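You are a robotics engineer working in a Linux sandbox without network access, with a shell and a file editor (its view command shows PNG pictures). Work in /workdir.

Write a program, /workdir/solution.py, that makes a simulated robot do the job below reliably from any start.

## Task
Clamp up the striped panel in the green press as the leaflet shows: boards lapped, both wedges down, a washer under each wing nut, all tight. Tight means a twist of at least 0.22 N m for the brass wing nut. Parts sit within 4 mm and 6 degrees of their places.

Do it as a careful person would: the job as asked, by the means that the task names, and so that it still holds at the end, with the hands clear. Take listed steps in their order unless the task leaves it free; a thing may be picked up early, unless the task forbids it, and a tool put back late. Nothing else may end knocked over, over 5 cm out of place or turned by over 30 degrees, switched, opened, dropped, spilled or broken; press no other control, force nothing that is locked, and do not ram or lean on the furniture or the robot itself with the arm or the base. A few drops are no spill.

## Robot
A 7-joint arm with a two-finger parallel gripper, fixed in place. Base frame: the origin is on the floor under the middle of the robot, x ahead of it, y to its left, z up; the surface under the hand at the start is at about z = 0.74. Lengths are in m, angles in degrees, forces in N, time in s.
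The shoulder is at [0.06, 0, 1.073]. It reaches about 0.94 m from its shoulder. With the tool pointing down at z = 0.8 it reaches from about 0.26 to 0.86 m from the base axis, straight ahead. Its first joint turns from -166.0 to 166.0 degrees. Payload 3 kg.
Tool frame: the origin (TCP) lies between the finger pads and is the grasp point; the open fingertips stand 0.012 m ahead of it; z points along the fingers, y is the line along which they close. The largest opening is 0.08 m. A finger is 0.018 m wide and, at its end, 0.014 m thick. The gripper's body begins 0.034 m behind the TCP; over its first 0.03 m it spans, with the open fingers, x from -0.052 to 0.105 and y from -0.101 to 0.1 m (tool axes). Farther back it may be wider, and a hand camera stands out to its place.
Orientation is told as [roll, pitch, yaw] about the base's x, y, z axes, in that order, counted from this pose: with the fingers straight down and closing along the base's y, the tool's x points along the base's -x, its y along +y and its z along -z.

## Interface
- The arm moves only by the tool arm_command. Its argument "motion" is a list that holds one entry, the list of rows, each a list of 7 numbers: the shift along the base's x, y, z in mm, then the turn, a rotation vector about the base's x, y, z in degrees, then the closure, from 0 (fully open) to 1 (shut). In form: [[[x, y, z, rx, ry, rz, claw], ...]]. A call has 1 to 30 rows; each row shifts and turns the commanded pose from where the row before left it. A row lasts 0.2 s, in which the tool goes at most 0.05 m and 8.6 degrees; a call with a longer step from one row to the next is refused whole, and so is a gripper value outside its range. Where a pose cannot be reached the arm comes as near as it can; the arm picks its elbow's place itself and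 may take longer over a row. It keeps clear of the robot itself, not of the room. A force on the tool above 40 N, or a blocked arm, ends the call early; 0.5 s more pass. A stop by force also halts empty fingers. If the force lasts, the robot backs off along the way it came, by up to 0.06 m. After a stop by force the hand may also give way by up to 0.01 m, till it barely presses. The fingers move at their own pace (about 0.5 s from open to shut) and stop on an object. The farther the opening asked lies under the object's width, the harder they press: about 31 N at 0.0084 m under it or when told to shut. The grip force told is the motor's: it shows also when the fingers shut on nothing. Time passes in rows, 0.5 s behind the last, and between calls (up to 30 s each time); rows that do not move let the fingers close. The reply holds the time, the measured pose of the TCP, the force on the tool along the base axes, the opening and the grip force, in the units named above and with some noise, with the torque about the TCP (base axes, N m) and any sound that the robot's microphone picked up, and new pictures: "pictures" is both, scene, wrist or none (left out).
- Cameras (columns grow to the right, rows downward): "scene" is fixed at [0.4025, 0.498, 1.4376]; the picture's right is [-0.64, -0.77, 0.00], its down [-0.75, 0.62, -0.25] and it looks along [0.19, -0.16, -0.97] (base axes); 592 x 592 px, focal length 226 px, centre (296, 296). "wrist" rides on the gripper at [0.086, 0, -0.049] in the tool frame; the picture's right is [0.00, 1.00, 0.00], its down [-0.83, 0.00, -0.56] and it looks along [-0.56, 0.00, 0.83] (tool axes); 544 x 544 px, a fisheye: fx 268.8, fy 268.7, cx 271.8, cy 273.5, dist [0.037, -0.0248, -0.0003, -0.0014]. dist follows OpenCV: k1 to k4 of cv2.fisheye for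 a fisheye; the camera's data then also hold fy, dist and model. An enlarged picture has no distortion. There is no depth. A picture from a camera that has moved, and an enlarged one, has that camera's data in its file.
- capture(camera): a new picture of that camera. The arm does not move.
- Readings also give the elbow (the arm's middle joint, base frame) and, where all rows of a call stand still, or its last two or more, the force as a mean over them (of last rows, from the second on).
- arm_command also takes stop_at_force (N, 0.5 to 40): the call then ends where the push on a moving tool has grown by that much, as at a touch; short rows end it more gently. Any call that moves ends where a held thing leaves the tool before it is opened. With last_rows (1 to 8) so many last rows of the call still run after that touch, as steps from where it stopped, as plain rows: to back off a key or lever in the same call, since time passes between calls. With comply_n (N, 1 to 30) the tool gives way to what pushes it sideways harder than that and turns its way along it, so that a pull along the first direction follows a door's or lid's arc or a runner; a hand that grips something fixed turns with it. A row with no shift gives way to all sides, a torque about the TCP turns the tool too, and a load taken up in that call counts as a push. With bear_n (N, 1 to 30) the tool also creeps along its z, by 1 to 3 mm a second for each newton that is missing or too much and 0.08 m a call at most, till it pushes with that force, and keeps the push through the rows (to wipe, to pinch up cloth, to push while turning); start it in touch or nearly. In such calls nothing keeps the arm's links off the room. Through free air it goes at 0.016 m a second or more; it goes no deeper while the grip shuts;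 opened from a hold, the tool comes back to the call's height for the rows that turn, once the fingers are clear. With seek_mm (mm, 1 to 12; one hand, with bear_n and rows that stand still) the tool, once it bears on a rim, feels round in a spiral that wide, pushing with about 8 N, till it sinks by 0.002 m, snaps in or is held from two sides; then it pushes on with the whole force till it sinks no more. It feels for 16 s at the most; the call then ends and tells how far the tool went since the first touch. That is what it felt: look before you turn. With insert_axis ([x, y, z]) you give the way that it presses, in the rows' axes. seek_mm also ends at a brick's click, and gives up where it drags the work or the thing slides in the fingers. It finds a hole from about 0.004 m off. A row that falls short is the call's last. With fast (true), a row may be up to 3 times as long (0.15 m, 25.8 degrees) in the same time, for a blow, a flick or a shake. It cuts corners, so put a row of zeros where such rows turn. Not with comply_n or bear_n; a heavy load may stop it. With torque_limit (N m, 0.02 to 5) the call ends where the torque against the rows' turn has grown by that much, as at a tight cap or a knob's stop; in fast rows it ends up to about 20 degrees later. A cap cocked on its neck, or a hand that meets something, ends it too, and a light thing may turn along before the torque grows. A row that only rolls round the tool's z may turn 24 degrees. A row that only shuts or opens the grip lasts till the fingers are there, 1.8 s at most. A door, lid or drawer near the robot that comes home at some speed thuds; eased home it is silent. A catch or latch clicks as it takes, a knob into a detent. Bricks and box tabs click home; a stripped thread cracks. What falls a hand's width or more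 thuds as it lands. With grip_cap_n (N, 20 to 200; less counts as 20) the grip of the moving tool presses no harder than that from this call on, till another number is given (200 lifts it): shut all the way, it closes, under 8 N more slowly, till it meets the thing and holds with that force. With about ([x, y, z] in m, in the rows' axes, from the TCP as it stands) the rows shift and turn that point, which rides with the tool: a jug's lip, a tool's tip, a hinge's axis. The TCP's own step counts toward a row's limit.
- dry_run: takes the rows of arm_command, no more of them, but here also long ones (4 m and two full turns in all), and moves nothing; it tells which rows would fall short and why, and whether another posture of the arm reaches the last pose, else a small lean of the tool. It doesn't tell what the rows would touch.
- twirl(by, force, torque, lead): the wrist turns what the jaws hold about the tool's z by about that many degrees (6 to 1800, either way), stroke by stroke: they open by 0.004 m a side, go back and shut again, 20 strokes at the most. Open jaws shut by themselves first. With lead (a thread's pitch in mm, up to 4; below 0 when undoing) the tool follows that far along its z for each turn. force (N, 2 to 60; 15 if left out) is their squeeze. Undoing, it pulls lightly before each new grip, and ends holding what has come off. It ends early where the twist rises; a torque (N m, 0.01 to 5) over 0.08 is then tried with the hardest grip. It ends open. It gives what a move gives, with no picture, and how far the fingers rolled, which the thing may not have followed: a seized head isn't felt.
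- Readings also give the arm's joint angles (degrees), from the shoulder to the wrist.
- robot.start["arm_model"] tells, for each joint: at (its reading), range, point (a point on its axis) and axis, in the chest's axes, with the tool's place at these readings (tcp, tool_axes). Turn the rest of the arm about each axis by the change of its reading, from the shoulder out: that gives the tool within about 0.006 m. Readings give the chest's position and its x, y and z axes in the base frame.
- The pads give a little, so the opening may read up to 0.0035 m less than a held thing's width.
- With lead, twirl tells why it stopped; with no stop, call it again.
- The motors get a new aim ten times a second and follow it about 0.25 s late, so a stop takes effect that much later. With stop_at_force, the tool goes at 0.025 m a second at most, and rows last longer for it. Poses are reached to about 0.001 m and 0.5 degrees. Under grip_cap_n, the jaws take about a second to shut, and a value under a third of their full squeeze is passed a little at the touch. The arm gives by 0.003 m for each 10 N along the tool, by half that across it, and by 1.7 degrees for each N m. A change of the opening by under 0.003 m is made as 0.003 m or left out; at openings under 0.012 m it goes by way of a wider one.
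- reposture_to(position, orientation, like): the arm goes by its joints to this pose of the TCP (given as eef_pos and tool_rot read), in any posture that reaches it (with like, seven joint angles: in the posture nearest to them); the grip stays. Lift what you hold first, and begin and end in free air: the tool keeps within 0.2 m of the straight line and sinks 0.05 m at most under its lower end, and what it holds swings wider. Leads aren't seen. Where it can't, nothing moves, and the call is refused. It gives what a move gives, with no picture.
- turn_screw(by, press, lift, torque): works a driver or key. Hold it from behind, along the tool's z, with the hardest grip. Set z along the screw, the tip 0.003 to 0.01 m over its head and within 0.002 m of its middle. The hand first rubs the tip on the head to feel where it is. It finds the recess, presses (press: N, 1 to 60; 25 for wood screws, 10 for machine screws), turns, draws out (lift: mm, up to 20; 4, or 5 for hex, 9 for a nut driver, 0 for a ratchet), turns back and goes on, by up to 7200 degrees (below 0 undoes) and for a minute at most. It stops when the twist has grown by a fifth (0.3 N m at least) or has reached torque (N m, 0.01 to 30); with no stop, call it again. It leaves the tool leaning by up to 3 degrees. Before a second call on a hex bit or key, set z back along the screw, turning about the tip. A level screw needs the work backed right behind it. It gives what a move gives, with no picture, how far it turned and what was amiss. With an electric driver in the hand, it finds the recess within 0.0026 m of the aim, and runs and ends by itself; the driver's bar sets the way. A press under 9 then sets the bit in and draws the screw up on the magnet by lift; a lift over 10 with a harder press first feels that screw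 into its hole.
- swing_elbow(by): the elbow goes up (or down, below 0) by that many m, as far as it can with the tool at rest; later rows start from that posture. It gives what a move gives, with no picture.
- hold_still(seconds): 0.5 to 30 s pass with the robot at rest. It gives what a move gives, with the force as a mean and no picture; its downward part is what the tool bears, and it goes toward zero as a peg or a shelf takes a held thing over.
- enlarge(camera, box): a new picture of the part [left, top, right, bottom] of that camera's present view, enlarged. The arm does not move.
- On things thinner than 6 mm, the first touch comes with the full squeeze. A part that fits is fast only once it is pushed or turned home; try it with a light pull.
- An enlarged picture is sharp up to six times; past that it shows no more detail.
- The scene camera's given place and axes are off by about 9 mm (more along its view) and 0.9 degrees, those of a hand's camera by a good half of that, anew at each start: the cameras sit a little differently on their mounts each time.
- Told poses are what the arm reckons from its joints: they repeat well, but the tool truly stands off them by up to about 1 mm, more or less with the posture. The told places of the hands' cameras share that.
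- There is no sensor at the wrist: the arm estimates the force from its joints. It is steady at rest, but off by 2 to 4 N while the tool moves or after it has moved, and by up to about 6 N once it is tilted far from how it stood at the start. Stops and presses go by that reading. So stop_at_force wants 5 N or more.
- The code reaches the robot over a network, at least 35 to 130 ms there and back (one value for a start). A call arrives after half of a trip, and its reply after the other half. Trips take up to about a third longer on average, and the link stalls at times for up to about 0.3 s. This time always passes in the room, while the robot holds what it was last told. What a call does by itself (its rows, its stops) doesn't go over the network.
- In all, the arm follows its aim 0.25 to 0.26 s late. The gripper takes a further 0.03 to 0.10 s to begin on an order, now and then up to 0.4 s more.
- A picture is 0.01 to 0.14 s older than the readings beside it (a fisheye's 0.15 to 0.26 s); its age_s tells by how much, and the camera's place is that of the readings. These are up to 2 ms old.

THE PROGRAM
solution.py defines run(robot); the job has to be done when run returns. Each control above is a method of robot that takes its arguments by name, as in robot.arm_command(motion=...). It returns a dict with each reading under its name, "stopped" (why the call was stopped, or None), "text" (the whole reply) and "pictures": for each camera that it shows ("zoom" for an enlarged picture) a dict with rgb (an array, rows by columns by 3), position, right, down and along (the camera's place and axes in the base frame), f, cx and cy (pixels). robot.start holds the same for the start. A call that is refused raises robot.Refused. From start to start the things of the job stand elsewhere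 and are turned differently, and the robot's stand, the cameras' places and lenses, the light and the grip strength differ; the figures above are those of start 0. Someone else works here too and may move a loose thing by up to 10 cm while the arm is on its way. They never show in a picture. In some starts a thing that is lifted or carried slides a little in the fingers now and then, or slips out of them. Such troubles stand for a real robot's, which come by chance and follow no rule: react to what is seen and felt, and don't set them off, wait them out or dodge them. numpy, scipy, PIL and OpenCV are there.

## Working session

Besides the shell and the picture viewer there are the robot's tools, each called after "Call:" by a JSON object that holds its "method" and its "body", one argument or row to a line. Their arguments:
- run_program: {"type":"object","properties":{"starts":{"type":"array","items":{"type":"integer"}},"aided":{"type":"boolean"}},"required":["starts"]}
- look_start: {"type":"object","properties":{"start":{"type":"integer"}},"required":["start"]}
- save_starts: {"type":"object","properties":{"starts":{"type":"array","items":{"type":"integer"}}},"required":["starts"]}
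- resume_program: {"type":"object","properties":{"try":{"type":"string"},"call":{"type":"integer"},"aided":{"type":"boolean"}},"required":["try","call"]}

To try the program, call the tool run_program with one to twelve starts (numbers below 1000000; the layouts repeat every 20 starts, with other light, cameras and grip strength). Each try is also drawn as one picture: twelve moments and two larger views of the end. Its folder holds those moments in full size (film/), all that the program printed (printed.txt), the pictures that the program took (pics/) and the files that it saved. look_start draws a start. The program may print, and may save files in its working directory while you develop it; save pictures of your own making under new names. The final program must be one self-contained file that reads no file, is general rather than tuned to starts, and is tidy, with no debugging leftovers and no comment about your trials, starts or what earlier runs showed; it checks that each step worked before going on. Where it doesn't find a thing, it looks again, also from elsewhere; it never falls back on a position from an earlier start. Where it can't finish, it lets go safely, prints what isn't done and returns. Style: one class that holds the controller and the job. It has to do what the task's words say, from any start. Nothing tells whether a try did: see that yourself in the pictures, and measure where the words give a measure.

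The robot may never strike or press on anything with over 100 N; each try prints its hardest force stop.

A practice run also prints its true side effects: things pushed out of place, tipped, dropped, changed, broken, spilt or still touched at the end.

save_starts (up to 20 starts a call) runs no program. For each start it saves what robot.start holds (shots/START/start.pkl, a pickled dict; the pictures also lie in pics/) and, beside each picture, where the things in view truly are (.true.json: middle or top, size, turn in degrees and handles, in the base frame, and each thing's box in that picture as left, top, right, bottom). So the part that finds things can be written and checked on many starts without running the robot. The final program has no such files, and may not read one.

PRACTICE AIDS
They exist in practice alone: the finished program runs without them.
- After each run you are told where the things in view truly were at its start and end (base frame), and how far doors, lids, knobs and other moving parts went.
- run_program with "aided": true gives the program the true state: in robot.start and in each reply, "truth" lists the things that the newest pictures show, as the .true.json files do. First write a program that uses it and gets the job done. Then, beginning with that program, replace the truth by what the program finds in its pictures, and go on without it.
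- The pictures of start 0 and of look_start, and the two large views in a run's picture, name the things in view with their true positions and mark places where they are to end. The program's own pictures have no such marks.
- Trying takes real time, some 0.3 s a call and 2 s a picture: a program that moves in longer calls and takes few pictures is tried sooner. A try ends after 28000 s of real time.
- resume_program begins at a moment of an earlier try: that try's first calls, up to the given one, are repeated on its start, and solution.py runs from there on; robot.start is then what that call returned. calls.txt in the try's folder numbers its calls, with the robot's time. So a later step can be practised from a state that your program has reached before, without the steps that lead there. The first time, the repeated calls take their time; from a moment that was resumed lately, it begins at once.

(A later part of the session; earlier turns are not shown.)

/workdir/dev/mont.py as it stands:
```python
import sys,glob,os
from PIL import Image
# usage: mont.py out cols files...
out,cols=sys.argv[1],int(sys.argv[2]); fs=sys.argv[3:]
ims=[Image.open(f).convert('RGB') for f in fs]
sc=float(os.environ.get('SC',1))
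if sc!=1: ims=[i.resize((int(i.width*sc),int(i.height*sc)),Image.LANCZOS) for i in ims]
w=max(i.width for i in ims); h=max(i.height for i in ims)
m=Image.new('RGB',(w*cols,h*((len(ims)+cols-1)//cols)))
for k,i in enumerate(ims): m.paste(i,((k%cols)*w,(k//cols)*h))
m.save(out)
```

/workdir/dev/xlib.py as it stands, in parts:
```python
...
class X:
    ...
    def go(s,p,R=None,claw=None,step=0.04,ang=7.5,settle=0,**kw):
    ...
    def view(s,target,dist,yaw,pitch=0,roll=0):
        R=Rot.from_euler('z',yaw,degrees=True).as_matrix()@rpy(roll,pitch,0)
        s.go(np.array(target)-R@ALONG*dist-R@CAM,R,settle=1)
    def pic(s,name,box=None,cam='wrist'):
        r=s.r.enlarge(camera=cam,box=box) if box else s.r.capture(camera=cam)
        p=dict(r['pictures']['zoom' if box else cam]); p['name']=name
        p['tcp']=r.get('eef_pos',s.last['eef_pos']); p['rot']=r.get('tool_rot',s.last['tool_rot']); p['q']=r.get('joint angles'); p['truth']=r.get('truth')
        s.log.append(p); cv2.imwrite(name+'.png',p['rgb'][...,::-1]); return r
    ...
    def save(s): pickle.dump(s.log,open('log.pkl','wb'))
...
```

View /tmp/a.png

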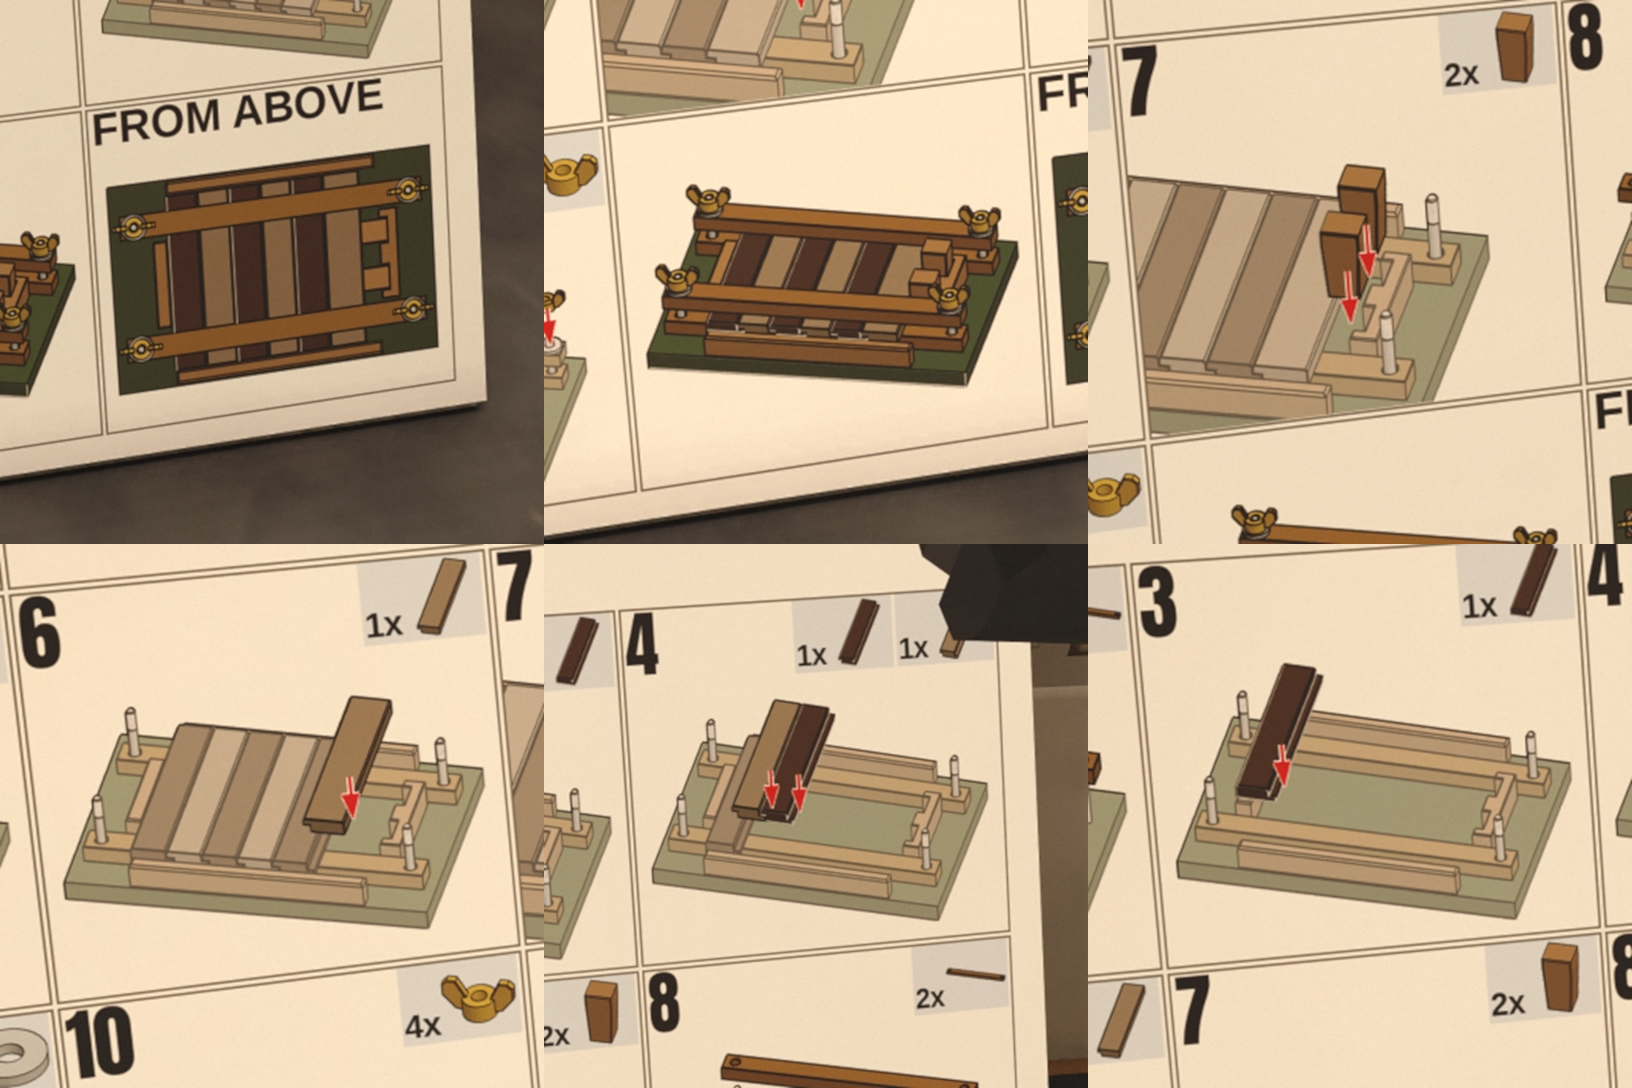

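View /tmp/b.png

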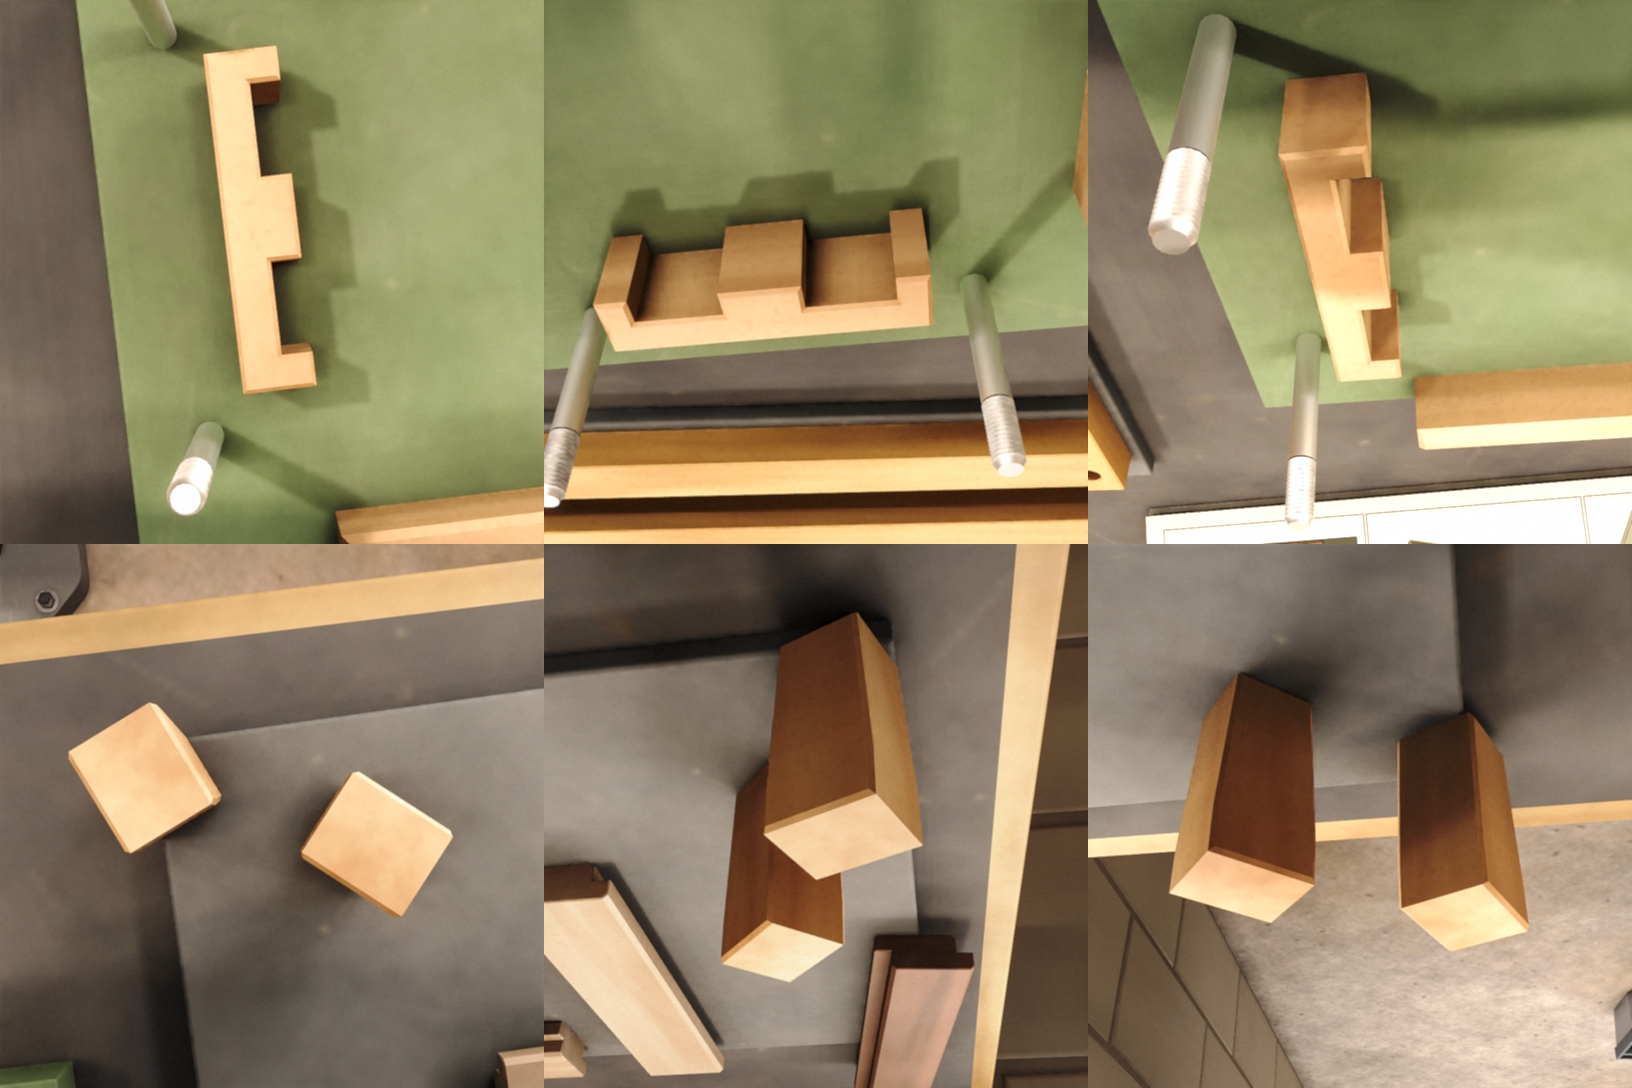

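View /tmp/c.png

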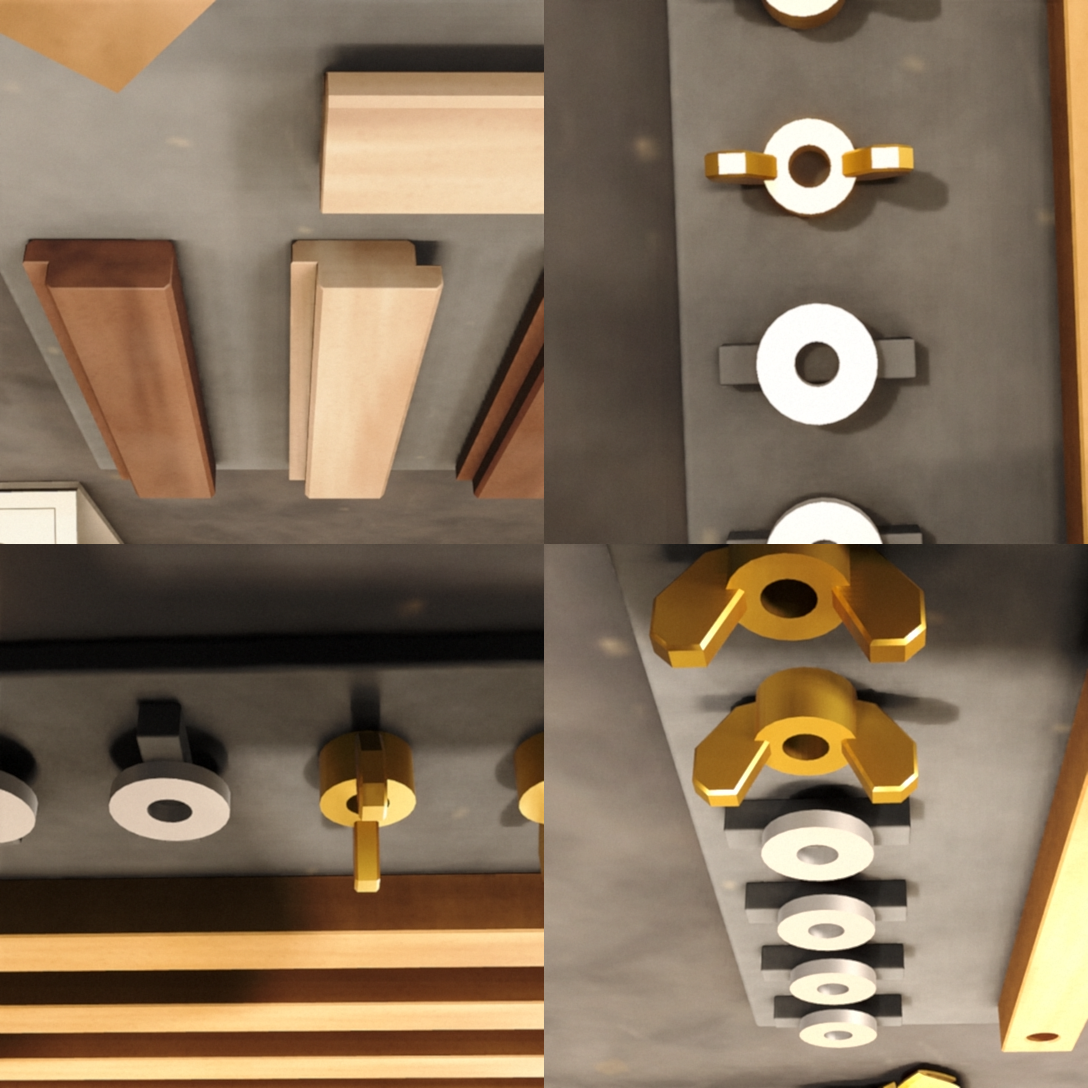

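```bash
cd /workdir; cat dev/xlib.py > solution.py; cat >> solution.py <<'EOF'
def run(robot):
    x=X(robot)
    T=robot.start['truth']
    if isinstance(T,dict): T=T['things']
    W=np.array([t['centre'] for t in T if 'washer' in t['name']]); wy=np.radians([t['yaw'] for t in T if 'washer' in t['name']][0]+90)
    B=np.array([t['centre'] for t in T if 'board' in t['name'] or 'wedge' in t['name']])
    u=np.array([np.cos(wy),np.sin(wy),0]); v=np.array([-u[1],u[0],0])
    x.go([x.p[0],x.p[1],1.05])
    for name,c in (('nuts',W.mean(0)-0.1*u+0.06*v),('boards',(B.max(0)+B.min(0))/2)):
        c[2]=0.75
        az=np.degrees(np.arctan2(c[1],c[0]))
        x.view(c,0.36,np.degrees(wy),pitch=15)
        x.pic(name+'_f'); x.pic(name,[122,100,422,400])
    x.save()
EOF
```

```text
(no output)
```

Call:
{"method": "run_program", "body": {
  "starts": [1,2,3,4,5,6,7,8,9,10,11,12],
  "aided": true
}}

```text
start 1: the program ran to its end; ended at 8 s after 7 calls; force stops 0; side effects: none; picture: runs/005_start1/film.png
truly, at the start (base frame, m): walnut edge board middle [0.494, 0.459, 0.755], turned -85.0 degrees; pale lapped board middle [0.479, 0.651, 0.755], turned -85.0 degrees; walnut lapped board middle [0.272, 0.636, 0.755], turned 3.0 degrees; pale lapped board middle [0.489, 0.523, 0.755], turned -85.0 degrees; walnut lapped board middle [0.484, 0.587, 0.755], turned -85.0 degrees; pale edge board middle [0.351, 0.614, 0.755], turned 4.0 degrees; beech wedge middle [0.382, 0.427, 0.774], turned -24.0 degrees; beech wedge middle [0.3, 0.362, 0.752], turned -104.0 degrees; oak caul middle [0.461, 0.021, 0.756], turned 6.0 degrees; thick washer middle [0.479, -0.196, 0.758], turned -86.0 degrees; oak caul middle [0.539, -0.025, 0.756], turned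 3.0 degrees; thick washer middle [0.518, -0.193, 0.758], turned -86.0 degrees; oak caul middle [0.451, -0.088, 0.756], turned 4.0 degrees; thick washer middle [0.558, -0.191, 0.758], turned -86.0 degrees; oak caul middle [0.455, -0.136, 0.756], turned 4.0 degrees; thick washer middle [0.597, -0.188, 0.758], turned -86.0 degrees
truly, at the end (base frame, m): walnut edge board middle [0.494, 0.459, 0.755], turned -85.0 degrees; pale lapped board middle [0.479, 0.651, 0.755], turned -85.0 degrees; walnut lapped board middle [0.272, 0.636, 0.755], turned 3.0 degrees; pale lapped board middle [0.489, 0.523, 0.755], turned -85.0 degrees; walnut lapped board middle [0.484, 0.587, 0.755], turned -85.0 degrees; pale edge board middle [0.351, 0.614, 0.755], turned 4.0 degrees; beech wedge middle [0.382, 0.427, 0.774], turned -24.0 degrees; beech wedge middle [0.3, 0.362, 0.752], turned -104.0 degrees; oak caul middle [0.461, 0.021, 0.756], turned 6.0 degrees; thick washer middle [0.479, -0.196, 0.758], turned -86.0 degrees; oak caul middle [0.539, -0.025, 0.756], turned 3.0 degrees; thick washer middle [0.518, -0.193, 0.758], turned -86.0 degrees; oak caul middle [0.451, -0.088, 0.756], turned 4.0 degrees; thick washer middle [0.558, -0.191, 0.758], turned -86.0 degrees; oak caul middle [0.455, -0.136, 0.756], turned 4.0 degrees; thick washer middle [0.597, -0.188, 0.758], turned -86.0 degrees

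start 2: the program ran to its end; ended at 7 s after 7 calls; force stops 0; side effects: none; picture: runs/005_start2/film.png
truly, at the start (base frame, m): walnut edge board middle [0.514, 0.323, 0.755], turned -85.0 degrees; pale lapped board middle [0.556, 0.524, 0.755], turned 111.0 degrees; walnut lapped board middle [0.305, 0.437, 0.755], turned 5.0 degrees; pale lapped board middle [0.607, 0.395, 0.754], turned -83.0 degrees; walnut lapped board middle [0.503, 0.451, 0.755], turned -85.0 degrees; pale edge board middle [0.36, 0.474, 0.755], turned -170.0 degrees; beech wedge middle [0.375, 0.297, 0.774], turned -174.0 degrees; beech wedge middle [0.403, 0.352, 0.774], turned -68.0 degrees; oak caul middle [0.471, -0.118, 0.756], turned 4.0 degrees; thick washer middle [0.503, -0.323, 0.758], turned -86.0 degrees; oak caul middle [0.474, -0.166, 0.756], turned 4.0 degrees; thick washer middle [0.543, -0.32, 0.758], turned -86.0 degrees; oak caul middle [0.477, -0.214, 0.756], turned 4.0 degrees; thick washer middle [0.582, -0.318, 0.758], turned -86.0 degrees; oak caul middle [0.48, -0.262, 0.756], turned 4.0 degrees; thick washer middle [0.622, -0.315, 0.758], turned -86.0 degrees
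truly, at the end (base frame, m): walnut edge board middle [0.514, 0.323, 0.755], turned -85.0 degrees; pale lapped board middle [0.556, 0.524, 0.755], turned 111.0 degrees; walnut lapped board middle [0.305, 0.437, 0.755], turned 5.0 degrees; pale lapped board middle [0.607, 0.395, 0.754], turned -83.0 degrees; walnut lapped board middle [0.503, 0.451, 0.755], turned -85.0 degrees; pale edge board middle [0.36, 0.474, 0.755], turned -170.0 degrees; beech wedge middle [0.375, 0.297, 0.774], turned -174.0 degrees; beech wedge middle [0.403, 0.352, 0.774], turned -68.0 degrees; oak caul middle [0.471, -0.118, 0.756], turned 4.0 degrees; thick washer middle [0.503, -0.323, 0.758], turned -86.0 degrees; oak caul middle [0.474, -0.166, 0.756], turned 4.0 degrees; thick washer middle [0.543, -0.32, 0.758], turned -86.0 degrees; oak caul middle [0.477, -0.214, 0.756], turned 4.0 degrees; thick washer middle [0.582, -0.318, 0.758], turned -86.0 degrees; oak caul middle [0.48, -0.262, 0.756], turned 4.0 degrees; thick washer middle [0.622, -0.315, 0.758], turned -86.0 degrees

start 3: the program ran to its end; ended at 10 s after 7 calls; force stops 0; side effects: none; picture: runs/005_start3/film.png
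truly, at the start (base frame, m): walnut edge board middle [0.525, 0.332, 0.755], turned -87.0 degrees; pale lapped board middle [0.506, 0.557, 0.754], turned 97.0 degrees; walnut lapped board middle [0.286, 0.435, 0.755], turned 15.0 degrees; pale lapped board middle [0.521, 0.396, 0.755], turned -87.0 degrees; walnut lapped board middle [0.518, 0.46, 0.755], turned -87.0 degrees; pale edge board middle [0.39, 0.456, 0.755], turned 3.0 degrees; beech wedge middle [0.397, 0.328, 0.774], turned -87.0 degrees; beech wedge middle [0.358, 0.316, 0.774], turned 115.0 degrees; oak caul middle [0.5, -0.11, 0.756], turned 4.0 degrees; thick washer middle [0.534, -0.314, 0.758], turned -86.0 degrees; oak caul middle [0.503, -0.158, 0.756], turned 4.0 degrees; thick washer middle [0.574, -0.311, 0.758], turned -86.0 degrees; oak caul middle [0.507, -0.206, 0.756], turned 4.0 degrees; thick washer middle [0.613, -0.308, 0.758], turned -86.0 degrees; oak caul middle [0.51, -0.254, 0.756], turned 4.0 degrees; thick washer middle [0.652, -0.306, 0.758], turned -86.0 degrees
truly, at the end (base frame, m): walnut edge board middle [0.525, 0.332, 0.755], turned -87.0 degrees; pale lapped board middle [0.506, 0.557, 0.754], turned 97.0 degrees; walnut lapped board middle [0.286, 0.435, 0.755], turned 15.0 degrees; pale lapped board middle [0.521, 0.396, 0.755], turned -87.0 degrees; walnut lapped board middle [0.518, 0.46, 0.755], turned -87.0 degrees; pale edge board middle [0.39, 0.456, 0.755], turned 3.0 degrees; beech wedge middle [0.397, 0.328, 0.774], turned -87.0 degrees; beech wedge middle [0.358, 0.316, 0.774], turned 115.0 degrees; oak caul middle [0.5, -0.11, 0.756], turned 4.0 degrees; thick washer middle [0.534, -0.314, 0.758], turned -86.0 degrees; oak caul middle [0.503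, -0.158, 0.756], turned 4.0 degrees; thick washer middle [0.574, -0.311, 0.758], turned -86.0 degrees; oak caul middle [0.507, -0.206, 0.756], turned 4.0 degrees; thick washer middle [0.613, -0.308, 0.758], turned -86.0 degrees; oak caul middle [0.51, -0.254, 0.756], turned 4.0 degrees; thick washer middle [0.652, -0.306, 0.758], turned -86.0 degrees

start 4: the program ran to its end; ended at 8 s after 7 calls; force stops 0; side effects: none; picture: runs/005_start4/film.png
truly, at the start (base frame, m): walnut edge board middle [0.482, 0.423, 0.755], turned -83.0 degrees; pale lapped board middle [0.519, 0.643, 0.755], turned -66.0 degrees; walnut lapped board middle [0.238, 0.578, 0.755], turned 155.0 degrees; pale lapped board middle [0.474, 0.487, 0.755], turned -83.0 degrees; walnut lapped board middle [0.466, 0.55, 0.755], turned -83.0 degrees; pale edge board middle [0.338, 0.538, 0.755], turned 7.0 degrees; beech wedge middle [0.391, 0.628, 0.774], turned -60.0 degrees; beech wedge middle [0.246, 0.377, 0.774], turned -2.0 degrees; oak caul middle [0.398, -0.024, 0.756], turned 6.0 degrees; thick washer middle [0.439, -0.226, 0.758], turned -84.0 degrees; oak caul middle [0.403, -0.071, 0.756], turned 6.0 degrees; thick washer middle [0.479, -0.222, 0.758], turned -84.0 degrees; oak caul middle [0.408, -0.119, 0.756], turned 6.0 degrees; thick washer middle [0.518, -0.218, 0.758], turned -84.0 degrees; oak caul middle [0.413, -0.167, 0.756], turned 6.0 degrees; thick washer middle [0.557, -0.214, 0.758], turned -84.0 degrees
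truly, at the end (base frame, m): walnut edge board middle [0.482, 0.423, 0.755], turned -83.0 degrees; pale lapped board middle [0.519, 0.643, 0.755], turned -66.0 degrees; walnut lapped board middle [0.238, 0.578, 0.755], turned 155.0 degrees; pale lapped board middle [0.474, 0.487, 0.755], turned -83.0 degrees; walnut lapped board middle [0.466, 0.55, 0.755], turned -83.0 degrees; pale edge board middle [0.338, 0.538, 0.755], turned 7.0 degrees; beech wedge middle [0.391, 0.628, 0.774], turned -60.0 degrees; beech wedge middle [0.246, 0.377, 0.774], turned -2.0 degrees; oak caul middle [0.398, -0.024, 0.756], turned 6.0 degrees; thick washer middle [0.439, -0.226, 0.758], turned -84.0 degrees; oak caul middle [0.403, -0.071, 0.756], turned 6.0 degrees; thick washer middle [0.479, -0.222, 0.758], turned -84.0 degrees; oak caul middle [0.408, -0.119, 0.756], turned 6.0 degrees; thick washer middle [0.518, -0.218, 0.758], turned -84.0 degrees; oak caul middle [0.413, -0.167, 0.756], turned 6.0 degrees; thick washer middle [0.557, -0.214, 0.758], turned -84.0 degrees

start 5: the program ran to its end; ended at 7 s after 7 calls; force stops 0; side effects: none; picture: runs/005_start5/film.png
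truly, at the start (base frame, m): walnut edge board middle [0.56, 0.465, 0.755], turned -87.0 degrees; pale lapped board middle [0.55, 0.657, 0.755], turned -87.0 degrees; walnut lapped board middle [0.301, 0.561, 0.75], turned 3.0 degrees; pale lapped board middle [0.557, 0.529, 0.755], turned -87.0 degrees; walnut lapped board middle [0.553, 0.593, 0.755], turned -87.0 degrees; pale edge board middle [0.419, 0.564, 0.755], turned -9.0 degrees; beech wedge middle [0.446, 0.433, 0.774], turned -27.0 degrees; beech wedge middle [0.347, 0.436, 0.774], turned -154.0 degrees; oak caul middle [0.456, -0.003, 0.756], turned 1.0 degrees; thick washer middle [0.478, -0.208, 0.758], turned -89.0 degrees; oak caul middle [0.456, -0.051, 0.756], turned 1.0 degrees; thick washer middle [0.517, -0.208, 0.758], turned -89.0 degrees; oak caul middle [0.457, -0.099, 0.756], turned 1.0 degrees; thick washer middle [0.557, -0.208, 0.758], turned -89.0 degrees; oak caul middle [0.457, -0.147, 0.756], turned 1.0 degrees; thick washer middle [0.596, -0.207, 0.758], turned -89.0 degrees
truly, at the end (base frame, m): walnut edge board middle [0.56, 0.465, 0.755], turned -87.0 degrees; pale lapped board middle [0.55, 0.657, 0.755], turned -87.0 degrees; walnut lapped board middle [0.301, 0.561, 0.75], turned 3.0 degrees; pale lapped board middle [0.557, 0.529, 0.755], turned -87.0 degrees; walnut lapped board middle [0.553, 0.593, 0.755], turned -87.0 degrees; pale edge board middle [0.419, 0.564, 0.755], turned -9.0 degrees; beech wedge middle [0.446, 0.433, 0.774], turned -27.0 degrees; beech wedge middle [0.347, 0.436, 0.774], turned -154.0 degrees; oak caul middle [0.456, -0.003, 0.756], turned 1.0 degrees; thick washer middle [0.478, -0.208, 0.758], turned -89.0 degrees; oak caul middle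 [0.456, -0.051, 0.756], turned 1.0 degrees; thick washer middle [0.517, -0.208, 0.758], turned -89.0 degrees; oak caul middle [0.457, -0.099, 0.756], turned 1.0 degrees; thick washer middle [0.557, -0.208, 0.758], turned -89.0 degrees; oak caul middle [0.457, -0.147, 0.756], turned 1.0 degrees; thick washer middle [0.596, -0.207, 0.758], turned -89.0 degrees

start 6: the program ran to its end; ended at 9 s after 7 calls; force stops 0; side effects: none; picture: runs/005_start6/film.png
truly, at the start (base frame, m): walnut edge board middle [0.58, 0.294, 0.755], turned -97.0 degrees; pale lapped board middle [0.604, 0.485, 0.755], turned -97.0 degrees; walnut lapped board middle [0.4, 0.45, 0.755], turned -7.0 degrees; pale lapped board middle [0.588, 0.358, 0.755], turned -97.0 degrees; walnut lapped board middle [0.596, 0.421, 0.755], turned -97.0 degrees; pale edge board middle [0.456, 0.466, 0.755], turned 171.0 degrees; beech wedge middle [0.444, 0.257, 0.763], turned -95.0 degrees; beech wedge middle [0.401, 0.292, 0.774], turned -28.0 degrees; oak caul middle [0.452, -0.144, 0.756], turned -11.0 degrees; thick washer middle [0.433, -0.35, 0.758], turned -101.0 degrees; oak caul middle [0.443, -0.191, 0.756], turned -11.0 degrees; thick washer middle [0.472, -0.357, 0.758], turned -101.0 degrees; oak caul middle [0.434, -0.238, 0.756], turned -11.0 degrees; thick washer middle [0.511, -0.365, 0.758], turned -101.0 degrees; oak caul middle [0.425, -0.285, 0.756], turned -11.0 degrees; thick washer middle [0.549, -0.372, 0.758], turned -101.0 degrees
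truly, at the end (base frame, m): walnut edge board middle [0.58, 0.294, 0.755], turned -97.0 degrees; pale lapped board middle [0.604, 0.485, 0.755], turned -97.0 degrees; walnut lapped board middle [0.4, 0.45, 0.755], turned -7.0 degrees; pale lapped board middle [0.588, 0.358, 0.755], turned -97.0 degrees; walnut lapped board middle [0.596, 0.421, 0.755], turned -97.0 degrees; pale edge board middle [0.456, 0.466, 0.755], turned 171.0 degrees; beech wedge middle [0.444, 0.257, 0.763], turned -95.0 degrees; beech wedge middle [0.401, 0.292, 0.774], turned -28.0 degrees; oak caul middle [0.452, -0.144, 0.756], turned -11.0 degrees; thick washer middle [0.433, -0.35, 0.758], turned -101.0 degrees; oak caul middle [0.443, -0.191, 0.756], turned -11.0 degrees; thick washer middle [0.472, -0.357, 0.758], turned -101.0 degrees; oak caul middle [0.434, -0.238, 0.756], turned -11.0 degrees; thick washer middle [0.511, -0.365, 0.758], turned -101.0 degrees; oak caul middle [0.425, -0.285, 0.756], turned -11.0 degrees; thick washer middle [0.549, -0.372, 0.758], turned -101.0 degrees

start 7: the program ran to its end; ended at 8 s after 7 calls; force stops 0; side effects: none; picture: runs/005_start7/film.png
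truly, at the start (base frame, m): walnut edge board middle [0.422, 0.49, 0.755], turned -77.0 degrees; pale lapped board middle [0.38, 0.678, 0.755], turned -77.0 degrees; walnut lapped board middle [0.16, 0.624, 0.755], turned -140.0 degrees; pale lapped board middle [0.408, 0.553, 0.755], turned -77.0 degrees; walnut lapped board middle [0.394, 0.615, 0.755], turned -77.0 degrees; pale edge board middle [0.268, 0.591, 0.755], turned 13.0 degrees; beech wedge middle [0.273, 0.475, 0.774], turned -117.0 degrees; beech wedge middle [0.31, 0.413, 0.762], turned -77.0 degrees; oak caul middle [0.441, 0.056, 0.756], turned 15.0 degrees; thick washer middle [0.513, -0.138, 0.758], turned -75.0 degrees; oak caul middle [0.454, 0.009, 0.756], turned 15.0 degrees; thick washer middle [0.551, -0.128, 0.758], turned -75.0 degrees; oak caul middle [0.466, -0.037, 0.756], turned 15.0 degrees; thick washer middle [0.589, -0.118, 0.758], turned -75.0 degrees; oak caul middle [0.478, -0.084, 0.756], turned 15.0 degrees; thick washer middle [0.628, -0.108, 0.758], turned -75.0 degrees
truly, at the end (base frame, m): walnut edge board middle [0.422, 0.49, 0.755], turned -77.0 degrees; pale lapped board middle [0.38, 0.678, 0.755], turned -77.0 degrees; walnut lapped board middle [0.16, 0.624, 0.755], turned -140.0 degrees; pale lapped board middle [0.408, 0.553, 0.755], turned -77.0 degrees; walnut lapped board middle [0.394, 0.615, 0.755], turned -77.0 degrees; pale edge board middle [0.268, 0.591, 0.755], turned 13.0 degrees; beech wedge middle [0.273, 0.475, 0.774], turned -117.0 degrees; beech wedge middle [0.31, 0.413, 0.762], turned -77.0 degrees; oak caul middle [0.441, 0.056, 0.756], turned 15.0 degrees; thick washer middle [0.513, -0.138, 0.758], turned -75.0 degrees; oak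 caul middle [0.454, 0.009, 0.756], turned 15.0 degrees; thick washer middle [0.551, -0.128, 0.758], turned -75.0 degrees; oak caul middle [0.466, -0.037, 0.756], turned 15.0 degrees; thick washer middle [0.589, -0.118, 0.758], turned -75.0 degrees; oak caul middle [0.478, -0.084, 0.756], turned 15.0 degrees; thick washer middle [0.628, -0.108, 0.758], turned -75.0 degrees

start 8: the program ran to its end; ended at 10 s after 7 calls; force stops 0; side effects: none; picture: runs/005_start8/film.png
truly, at the start (base frame, m): walnut edge board middle [0.093, 0.694, 0.755], turned -37.0 degrees; pale lapped board middle [-0.061, 0.81, 0.755], turned -37.0 degrees; walnut lapped board middle [-0.195, 0.668, 0.755], turned -133.0 degrees; pale lapped board middle [0.042, 0.733, 0.755], turned -37.0 degrees; walnut lapped board middle [-0.01, 0.771, 0.755], turned -37.0 degrees; pale edge board middle [-0.09, 0.671, 0.755], turned 53.0 degrees; beech wedge middle [0.012, 0.594, 0.774], turned -37.0 degrees; beech wedge middle [-0.048, 0.516, 0.774], turned 155.0 degrees; oak caul middle [0.359, 0.41, 0.748], turned -131.0 degrees; thick washer middle [0.553, 0.255, 0.758], turned -38.0 degrees; oak caul middle [0.417, 0.337, 0.756], turned 52.0 degrees; thick washer middle [0.578, 0.287, 0.758], turned -38.0 degrees; oak caul middle [0.454, 0.307, 0.756], turned 52.0 degrees; thick washer middle [0.602, 0.318, 0.758], turned -38.0 degrees; oak caul middle [0.492, 0.278, 0.756], turned 52.0 degrees; thick washer middle [0.626, 0.349, 0.758], turned -38.0 degrees
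truly, at the end (base frame, m): walnut edge board middle [0.093, 0.694, 0.755], turned -37.0 degrees; pale lapped board middle [-0.061, 0.81, 0.755], turned -37.0 degrees; walnut lapped board middle [-0.195, 0.668, 0.755], turned -133.0 degrees; pale lapped board middle [0.042, 0.733, 0.755], turned -37.0 degrees; walnut lapped board middle [-0.01, 0.771, 0.755], turned -37.0 degrees; pale edge board middle [-0.09, 0.671, 0.755], turned 53.0 degrees; beech wedge middle [0.012, 0.594, 0.774], turned -37.0 degrees; beech wedge middle [-0.048, 0.516, 0.774], turned 155.0 degrees; oak caul middle [0.359, 0.41, 0.748], turned -131.0 degrees; thick washer middle [0.553, 0.255, 0.758], turned -38.0 degrees; oak caul middle [0.417, 0.337, 0.756], turned 52.0 degrees; thick washer middle [0.578, 0.287, 0.758], turned -38.0 degrees; oak caul middle [0.454, 0.307, 0.756], turned 52.0 degrees; thick washer middle [0.602, 0.318, 0.758], turned -38.0 degrees; oak caul middle [0.492, 0.278, 0.756], turned 52.0 degrees; thick washer middle [0.626, 0.349, 0.758], turned -38.0 degrees

start 9: the program ran to its end; ended at 7 s after 7 calls; force stops 0; side effects: none; picture: runs/005_start9/film.png
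truly, at the start (base frame, m): walnut edge board middle [0.493, 0.465, 0.755], turned -82.0 degrees; pale lapped board middle [0.464, 0.691, 0.754], turned -61.0 degrees; walnut lapped board middle [0.278, 0.566, 0.755], turned 8.0 degrees; pale lapped board middle [0.484, 0.528, 0.755], turned -82.0 degrees; walnut lapped board middle [0.475, 0.591, 0.755], turned -82.0 degrees; pale edge board middle [0.347, 0.576, 0.755], turned 8.0 degrees; beech wedge middle [0.346, 0.435, 0.774], turned -76.0 degrees; beech wedge middle [0.262, 0.442, 0.774], turned 2.0 degrees; oak caul middle [0.526, 0.039, 0.756], turned 12.0 degrees; thick washer middle [0.588, -0.158, 0.758], turned -78.0 degrees; oak caul middle [0.536, -0.008, 0.756], turned 12.0 degrees; thick washer middle [0.627, -0.15, 0.758], turned -78.0 degrees; oak caul middle [0.546, -0.055, 0.756], turned 12.0 degrees; thick washer middle [0.665, -0.142, 0.758], turned -78.0 degrees; oak caul middle [0.556, -0.102, 0.756], turned 12.0 degrees; thick washer middle [0.704, -0.134, 0.758], turned -78.0 degrees
truly, at the end (base frame, m): walnut edge board middle [0.493, 0.465, 0.755], turned -82.0 degrees; pale lapped board middle [0.464, 0.691, 0.754], turned -61.0 degrees; walnut lapped board middle [0.278, 0.566, 0.755], turned 8.0 degrees; pale lapped board middle [0.484, 0.528, 0.755], turned -82.0 degrees; walnut lapped board middle [0.475, 0.591, 0.755], turned -82.0 degrees; pale edge board middle [0.347, 0.576, 0.755], turned 8.0 degrees; beech wedge middle [0.346, 0.435, 0.774], turned -76.0 degrees; beech wedge middle [0.262, 0.442, 0.774], turned 2.0 degrees; oak caul middle [0.526, 0.039, 0.756], turned 12.0 degrees; thick washer middle [0.588, -0.158, 0.758], turned -78.0 degrees; oak caul middle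 [0.536, -0.008, 0.756], turned 12.0 degrees; thick washer middle [0.627, -0.15, 0.758], turned -78.0 degrees; oak caul middle [0.546, -0.055, 0.756], turned 12.0 degrees; thick washer middle [0.665, -0.142, 0.758], turned -78.0 degrees; oak caul middle [0.556, -0.102, 0.756], turned 12.0 degrees; thick washer middle [0.704, -0.134, 0.758], turned -78.0 degrees

start 10: the program ran to its end; ended at 8 s after 7 calls; force stops 0; side effects: none; picture: runs/005_start10/film.png
truly, at the start (base frame, m): walnut edge board middle [0.219, 0.621, 0.755], turned -45.0 degrees; pale lapped board middle [0.049, 0.78, 0.751], turned -44.0 degrees; walnut lapped board middle [-0.034, 0.549, 0.755], turned -163.0 degrees; pale lapped board middle [0.174, 0.667, 0.755], turned -45.0 degrees; walnut lapped board middle [0.129, 0.712, 0.755], turned -45.0 degrees; pale edge board middle [0.035, 0.625, 0.755], turned 45.0 degrees; beech wedge middle [0.075, 0.503, 0.774], turned -112.0 degrees; beech wedge middle [0.068, 0.445, 0.774], turned -13.0 degrees; oak caul middle [0.476, 0.267, 0.756], turned 43.0 degrees; thick washer middle [0.631, 0.13, 0.758], turned -47.0 degrees; oak caul middle [0.508, 0.232, 0.756], turned 43.0 degrees; thick washer middle [0.66, 0.157, 0.758], turned -47.0 degrees; oak caul middle [0.541, 0.197, 0.756], turned 43.0 degrees; thick washer middle [0.689, 0.185, 0.758], turned -47.0 degrees; oak caul middle [0.574, 0.162, 0.756], turned 43.0 degrees; thick washer middle [0.718, 0.212, 0.758], turned -47.0 degrees
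truly, at the end (base frame, m): walnut edge board middle [0.219, 0.621, 0.755], turned -45.0 degrees; pale lapped board middle [0.049, 0.78, 0.751], turned -44.0 degrees; walnut lapped board middle [-0.034, 0.549, 0.755], turned -163.0 degrees; pale lapped board middle [0.174, 0.667, 0.755], turned -45.0 degrees; walnut lapped board middle [0.129, 0.712, 0.755], turned -45.0 degrees; pale edge board middle [0.035, 0.625, 0.755], turned 45.0 degrees; beech wedge middle [0.075, 0.503, 0.774], turned -112.0 degrees; beech wedge middle [0.068, 0.445, 0.774], turned -13.0 degrees; oak caul middle [0.476, 0.267, 0.756], turned 43.0 degrees; thick washer middle [0.631, 0.13, 0.758], turned -47.0 degrees; oak caul middle [0.508, 0.232, 0.756], turned 43.0 degrees; thick washer middle [0.66, 0.157, 0.758], turned -47.0 degrees; oak caul middle [0.541, 0.197, 0.756], turned 43.0 degrees; thick washer middle [0.689, 0.185, 0.758], turned -47.0 degrees; oak caul middle [0.574, 0.162, 0.756], turned 43.0 degrees; thick washer middle [0.718, 0.212, 0.758], turned -47.0 degrees

start 11: the program ran to its end; ended at 7 s after 7 calls; force stops 0; side effects: none; picture: runs/005_start11/film.png
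truly, at the start (base frame, m): walnut edge board middle [0.444, 0.538, 0.755], turned -87.0 degrees; pale lapped board middle [0.436, 0.729, 0.755], turned -87.0 degrees; walnut lapped board middle [0.25, 0.631, 0.755], turned 6.0 degrees; pale lapped board middle [0.441, 0.602, 0.755], turned -87.0 degrees; walnut lapped board middle [0.438, 0.666, 0.755], turned -87.0 degrees; pale edge board middle [0.31, 0.664, 0.755], turned 3.0 degrees; beech wedge middle [0.402, 0.471, 0.766], turned 168.0 degrees; beech wedge middle [0.331, 0.551, 0.774], turned -92.0 degrees; oak caul middle [0.45, 0.076, 0.756], turned 5.0 degrees; thick washer middle [0.488, -0.128, 0.758], turned -85.0 degrees; oak caul middle [0.455, 0.028, 0.756], turned 5.0 degrees; thick washer middle [0.527, -0.124, 0.758], turned -85.0 degrees; oak caul middle [0.459, -0.02, 0.756], turned 5.0 degrees; thick washer middle [0.567, -0.121, 0.758], turned -85.0 degrees; oak caul middle [0.463, -0.067, 0.756], turned 5.0 degrees; thick washer middle [0.606, -0.117, 0.758], turned -85.0 degrees
truly, at the end (base frame, m): walnut edge board middle [0.444, 0.538, 0.755], turned -87.0 degrees; pale lapped board middle [0.436, 0.729, 0.755], turned -87.0 degrees; walnut lapped board middle [0.25, 0.631, 0.755], turned 6.0 degrees; pale lapped board middle [0.441, 0.602, 0.755], turned -87.0 degrees; walnut lapped board middle [0.438, 0.666, 0.755], turned -87.0 degrees; pale edge board middle [0.31, 0.664, 0.755], turned 3.0 degrees; beech wedge middle [0.402, 0.471, 0.766], turned 168.0 degrees; beech wedge middle [0.331, 0.551, 0.774], turned -92.0 degrees; oak caul middle [0.45, 0.076, 0.756], turned 5.0 degrees; thick washer middle [0.488, -0.128, 0.758], turned -85.0 degrees; oak caul middle [0.455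, 0.028, 0.756], turned 5.0 degrees; thick washer middle [0.527, -0.124, 0.758], turned -85.0 degrees; oak caul middle [0.459, -0.02, 0.756], turned 5.0 degrees; thick washer middle [0.567, -0.121, 0.758], turned -85.0 degrees; oak caul middle [0.463, -0.067, 0.756], turned 5.0 degrees; thick washer middle [0.606, -0.117, 0.758], turned -85.0 degrees

start 12: the program ran to its end; ended at 9 s after 7 calls; force stops 0; side effects: none; picture: runs/005_start12/film.png
truly, at the start (base frame, m): walnut edge board middle [0.415, 0.607, 0.755], turned -57.0 degrees; pale lapped board middle [0.352, 0.796, 0.755], turned -65.0 degrees; walnut lapped board middle [0.157, 0.597, 0.755], turned -179.0 degrees; pale lapped board middle [0.38, 0.661, 0.755], turned -57.0 degrees; walnut lapped board middle [0.345, 0.715, 0.755], turned -57.0 degrees; pale edge board middle [0.235, 0.648, 0.755], turned 33.0 degrees; beech wedge middle [0.305, 0.541, 0.774], turned -57.0 degrees; beech wedge middle [0.253, 0.417, 0.751], turned -145.0 degrees; oak caul middle [0.594, 0.194, 0.756], turned 33.0 degrees; thick washer middle [0.723, 0.033, 0.758], turned -57.0 degrees; oak caul middle [0.62, 0.154, 0.756], turned 33.0 degrees; thick washer middle [0.756, 0.054, 0.758], turned -57.0 degrees; oak caul middle [0.646, 0.114, 0.756], turned 33.0 degrees; thick washer middle [0.789, 0.076, 0.758], turned -57.0 degrees; oak caul middle [0.673, 0.074, 0.756], turned 33.0 degrees; thick washer middle [0.822, 0.097, 0.758], turned -57.0 degrees
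truly, at the end (base frame, m): walnut edge board middle [0.415, 0.607, 0.755], turned -57.0 degrees; pale lapped board middle [0.352, 0.796, 0.755], turned -65.0 degrees; walnut lapped board middle [0.157, 0.597, 0.755], turned -179.0 degrees; pale lapped board middle [0.38, 0.661, 0.755], turned -57.0 degrees; walnut lapped board middle [0.345, 0.715, 0.755], turned -57.0 degrees; pale edge board middle [0.235, 0.648, 0.755], turned 33.0 degrees; beech wedge middle [0.305, 0.541, 0.774], turned -57.0 degrees; beech wedge middle [0.253, 0.417, 0.751], turned -145.0 degrees; oak caul middle [0.594, 0.194, 0.756], turned 33.0 degrees; thick washer middle [0.723, 0.033, 0.758], turned -57.0 degrees; oak caul middle [0.62, 0.154, 0.756], turned 33.0 degrees; thick washer middle [0.756, 0.054, 0.758], turned -57.0 degrees; oak caul middle [0.646, 0.114, 0.756], turned 33.0 degrees; thick washer middle [0.789, 0.076, 0.758], turned -57.0 degrees; oak caul middle [0.673, 0.074, 0.756], turned 33.0 degrees; thick washer middle [0.822, 0.097, 0.758], turned -57.0 degrees
```

```bash
cd /workdir/runs; SC=0.8 python3 ../dev/mont.py /tmp/a.png 4 $(for i in 1 2 3 4 5 6 7 8 9 10 11 12; do echo 005_start$i/nuts.png; done); SC=0.8 python3 ../dev/mont.py /tmp/b.png 4 $(for i in 1 2 3 4 5 6 7 8 9 10 11 12; do echo 005_start$i/boards.png; done)
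```

```text
(no output)
```

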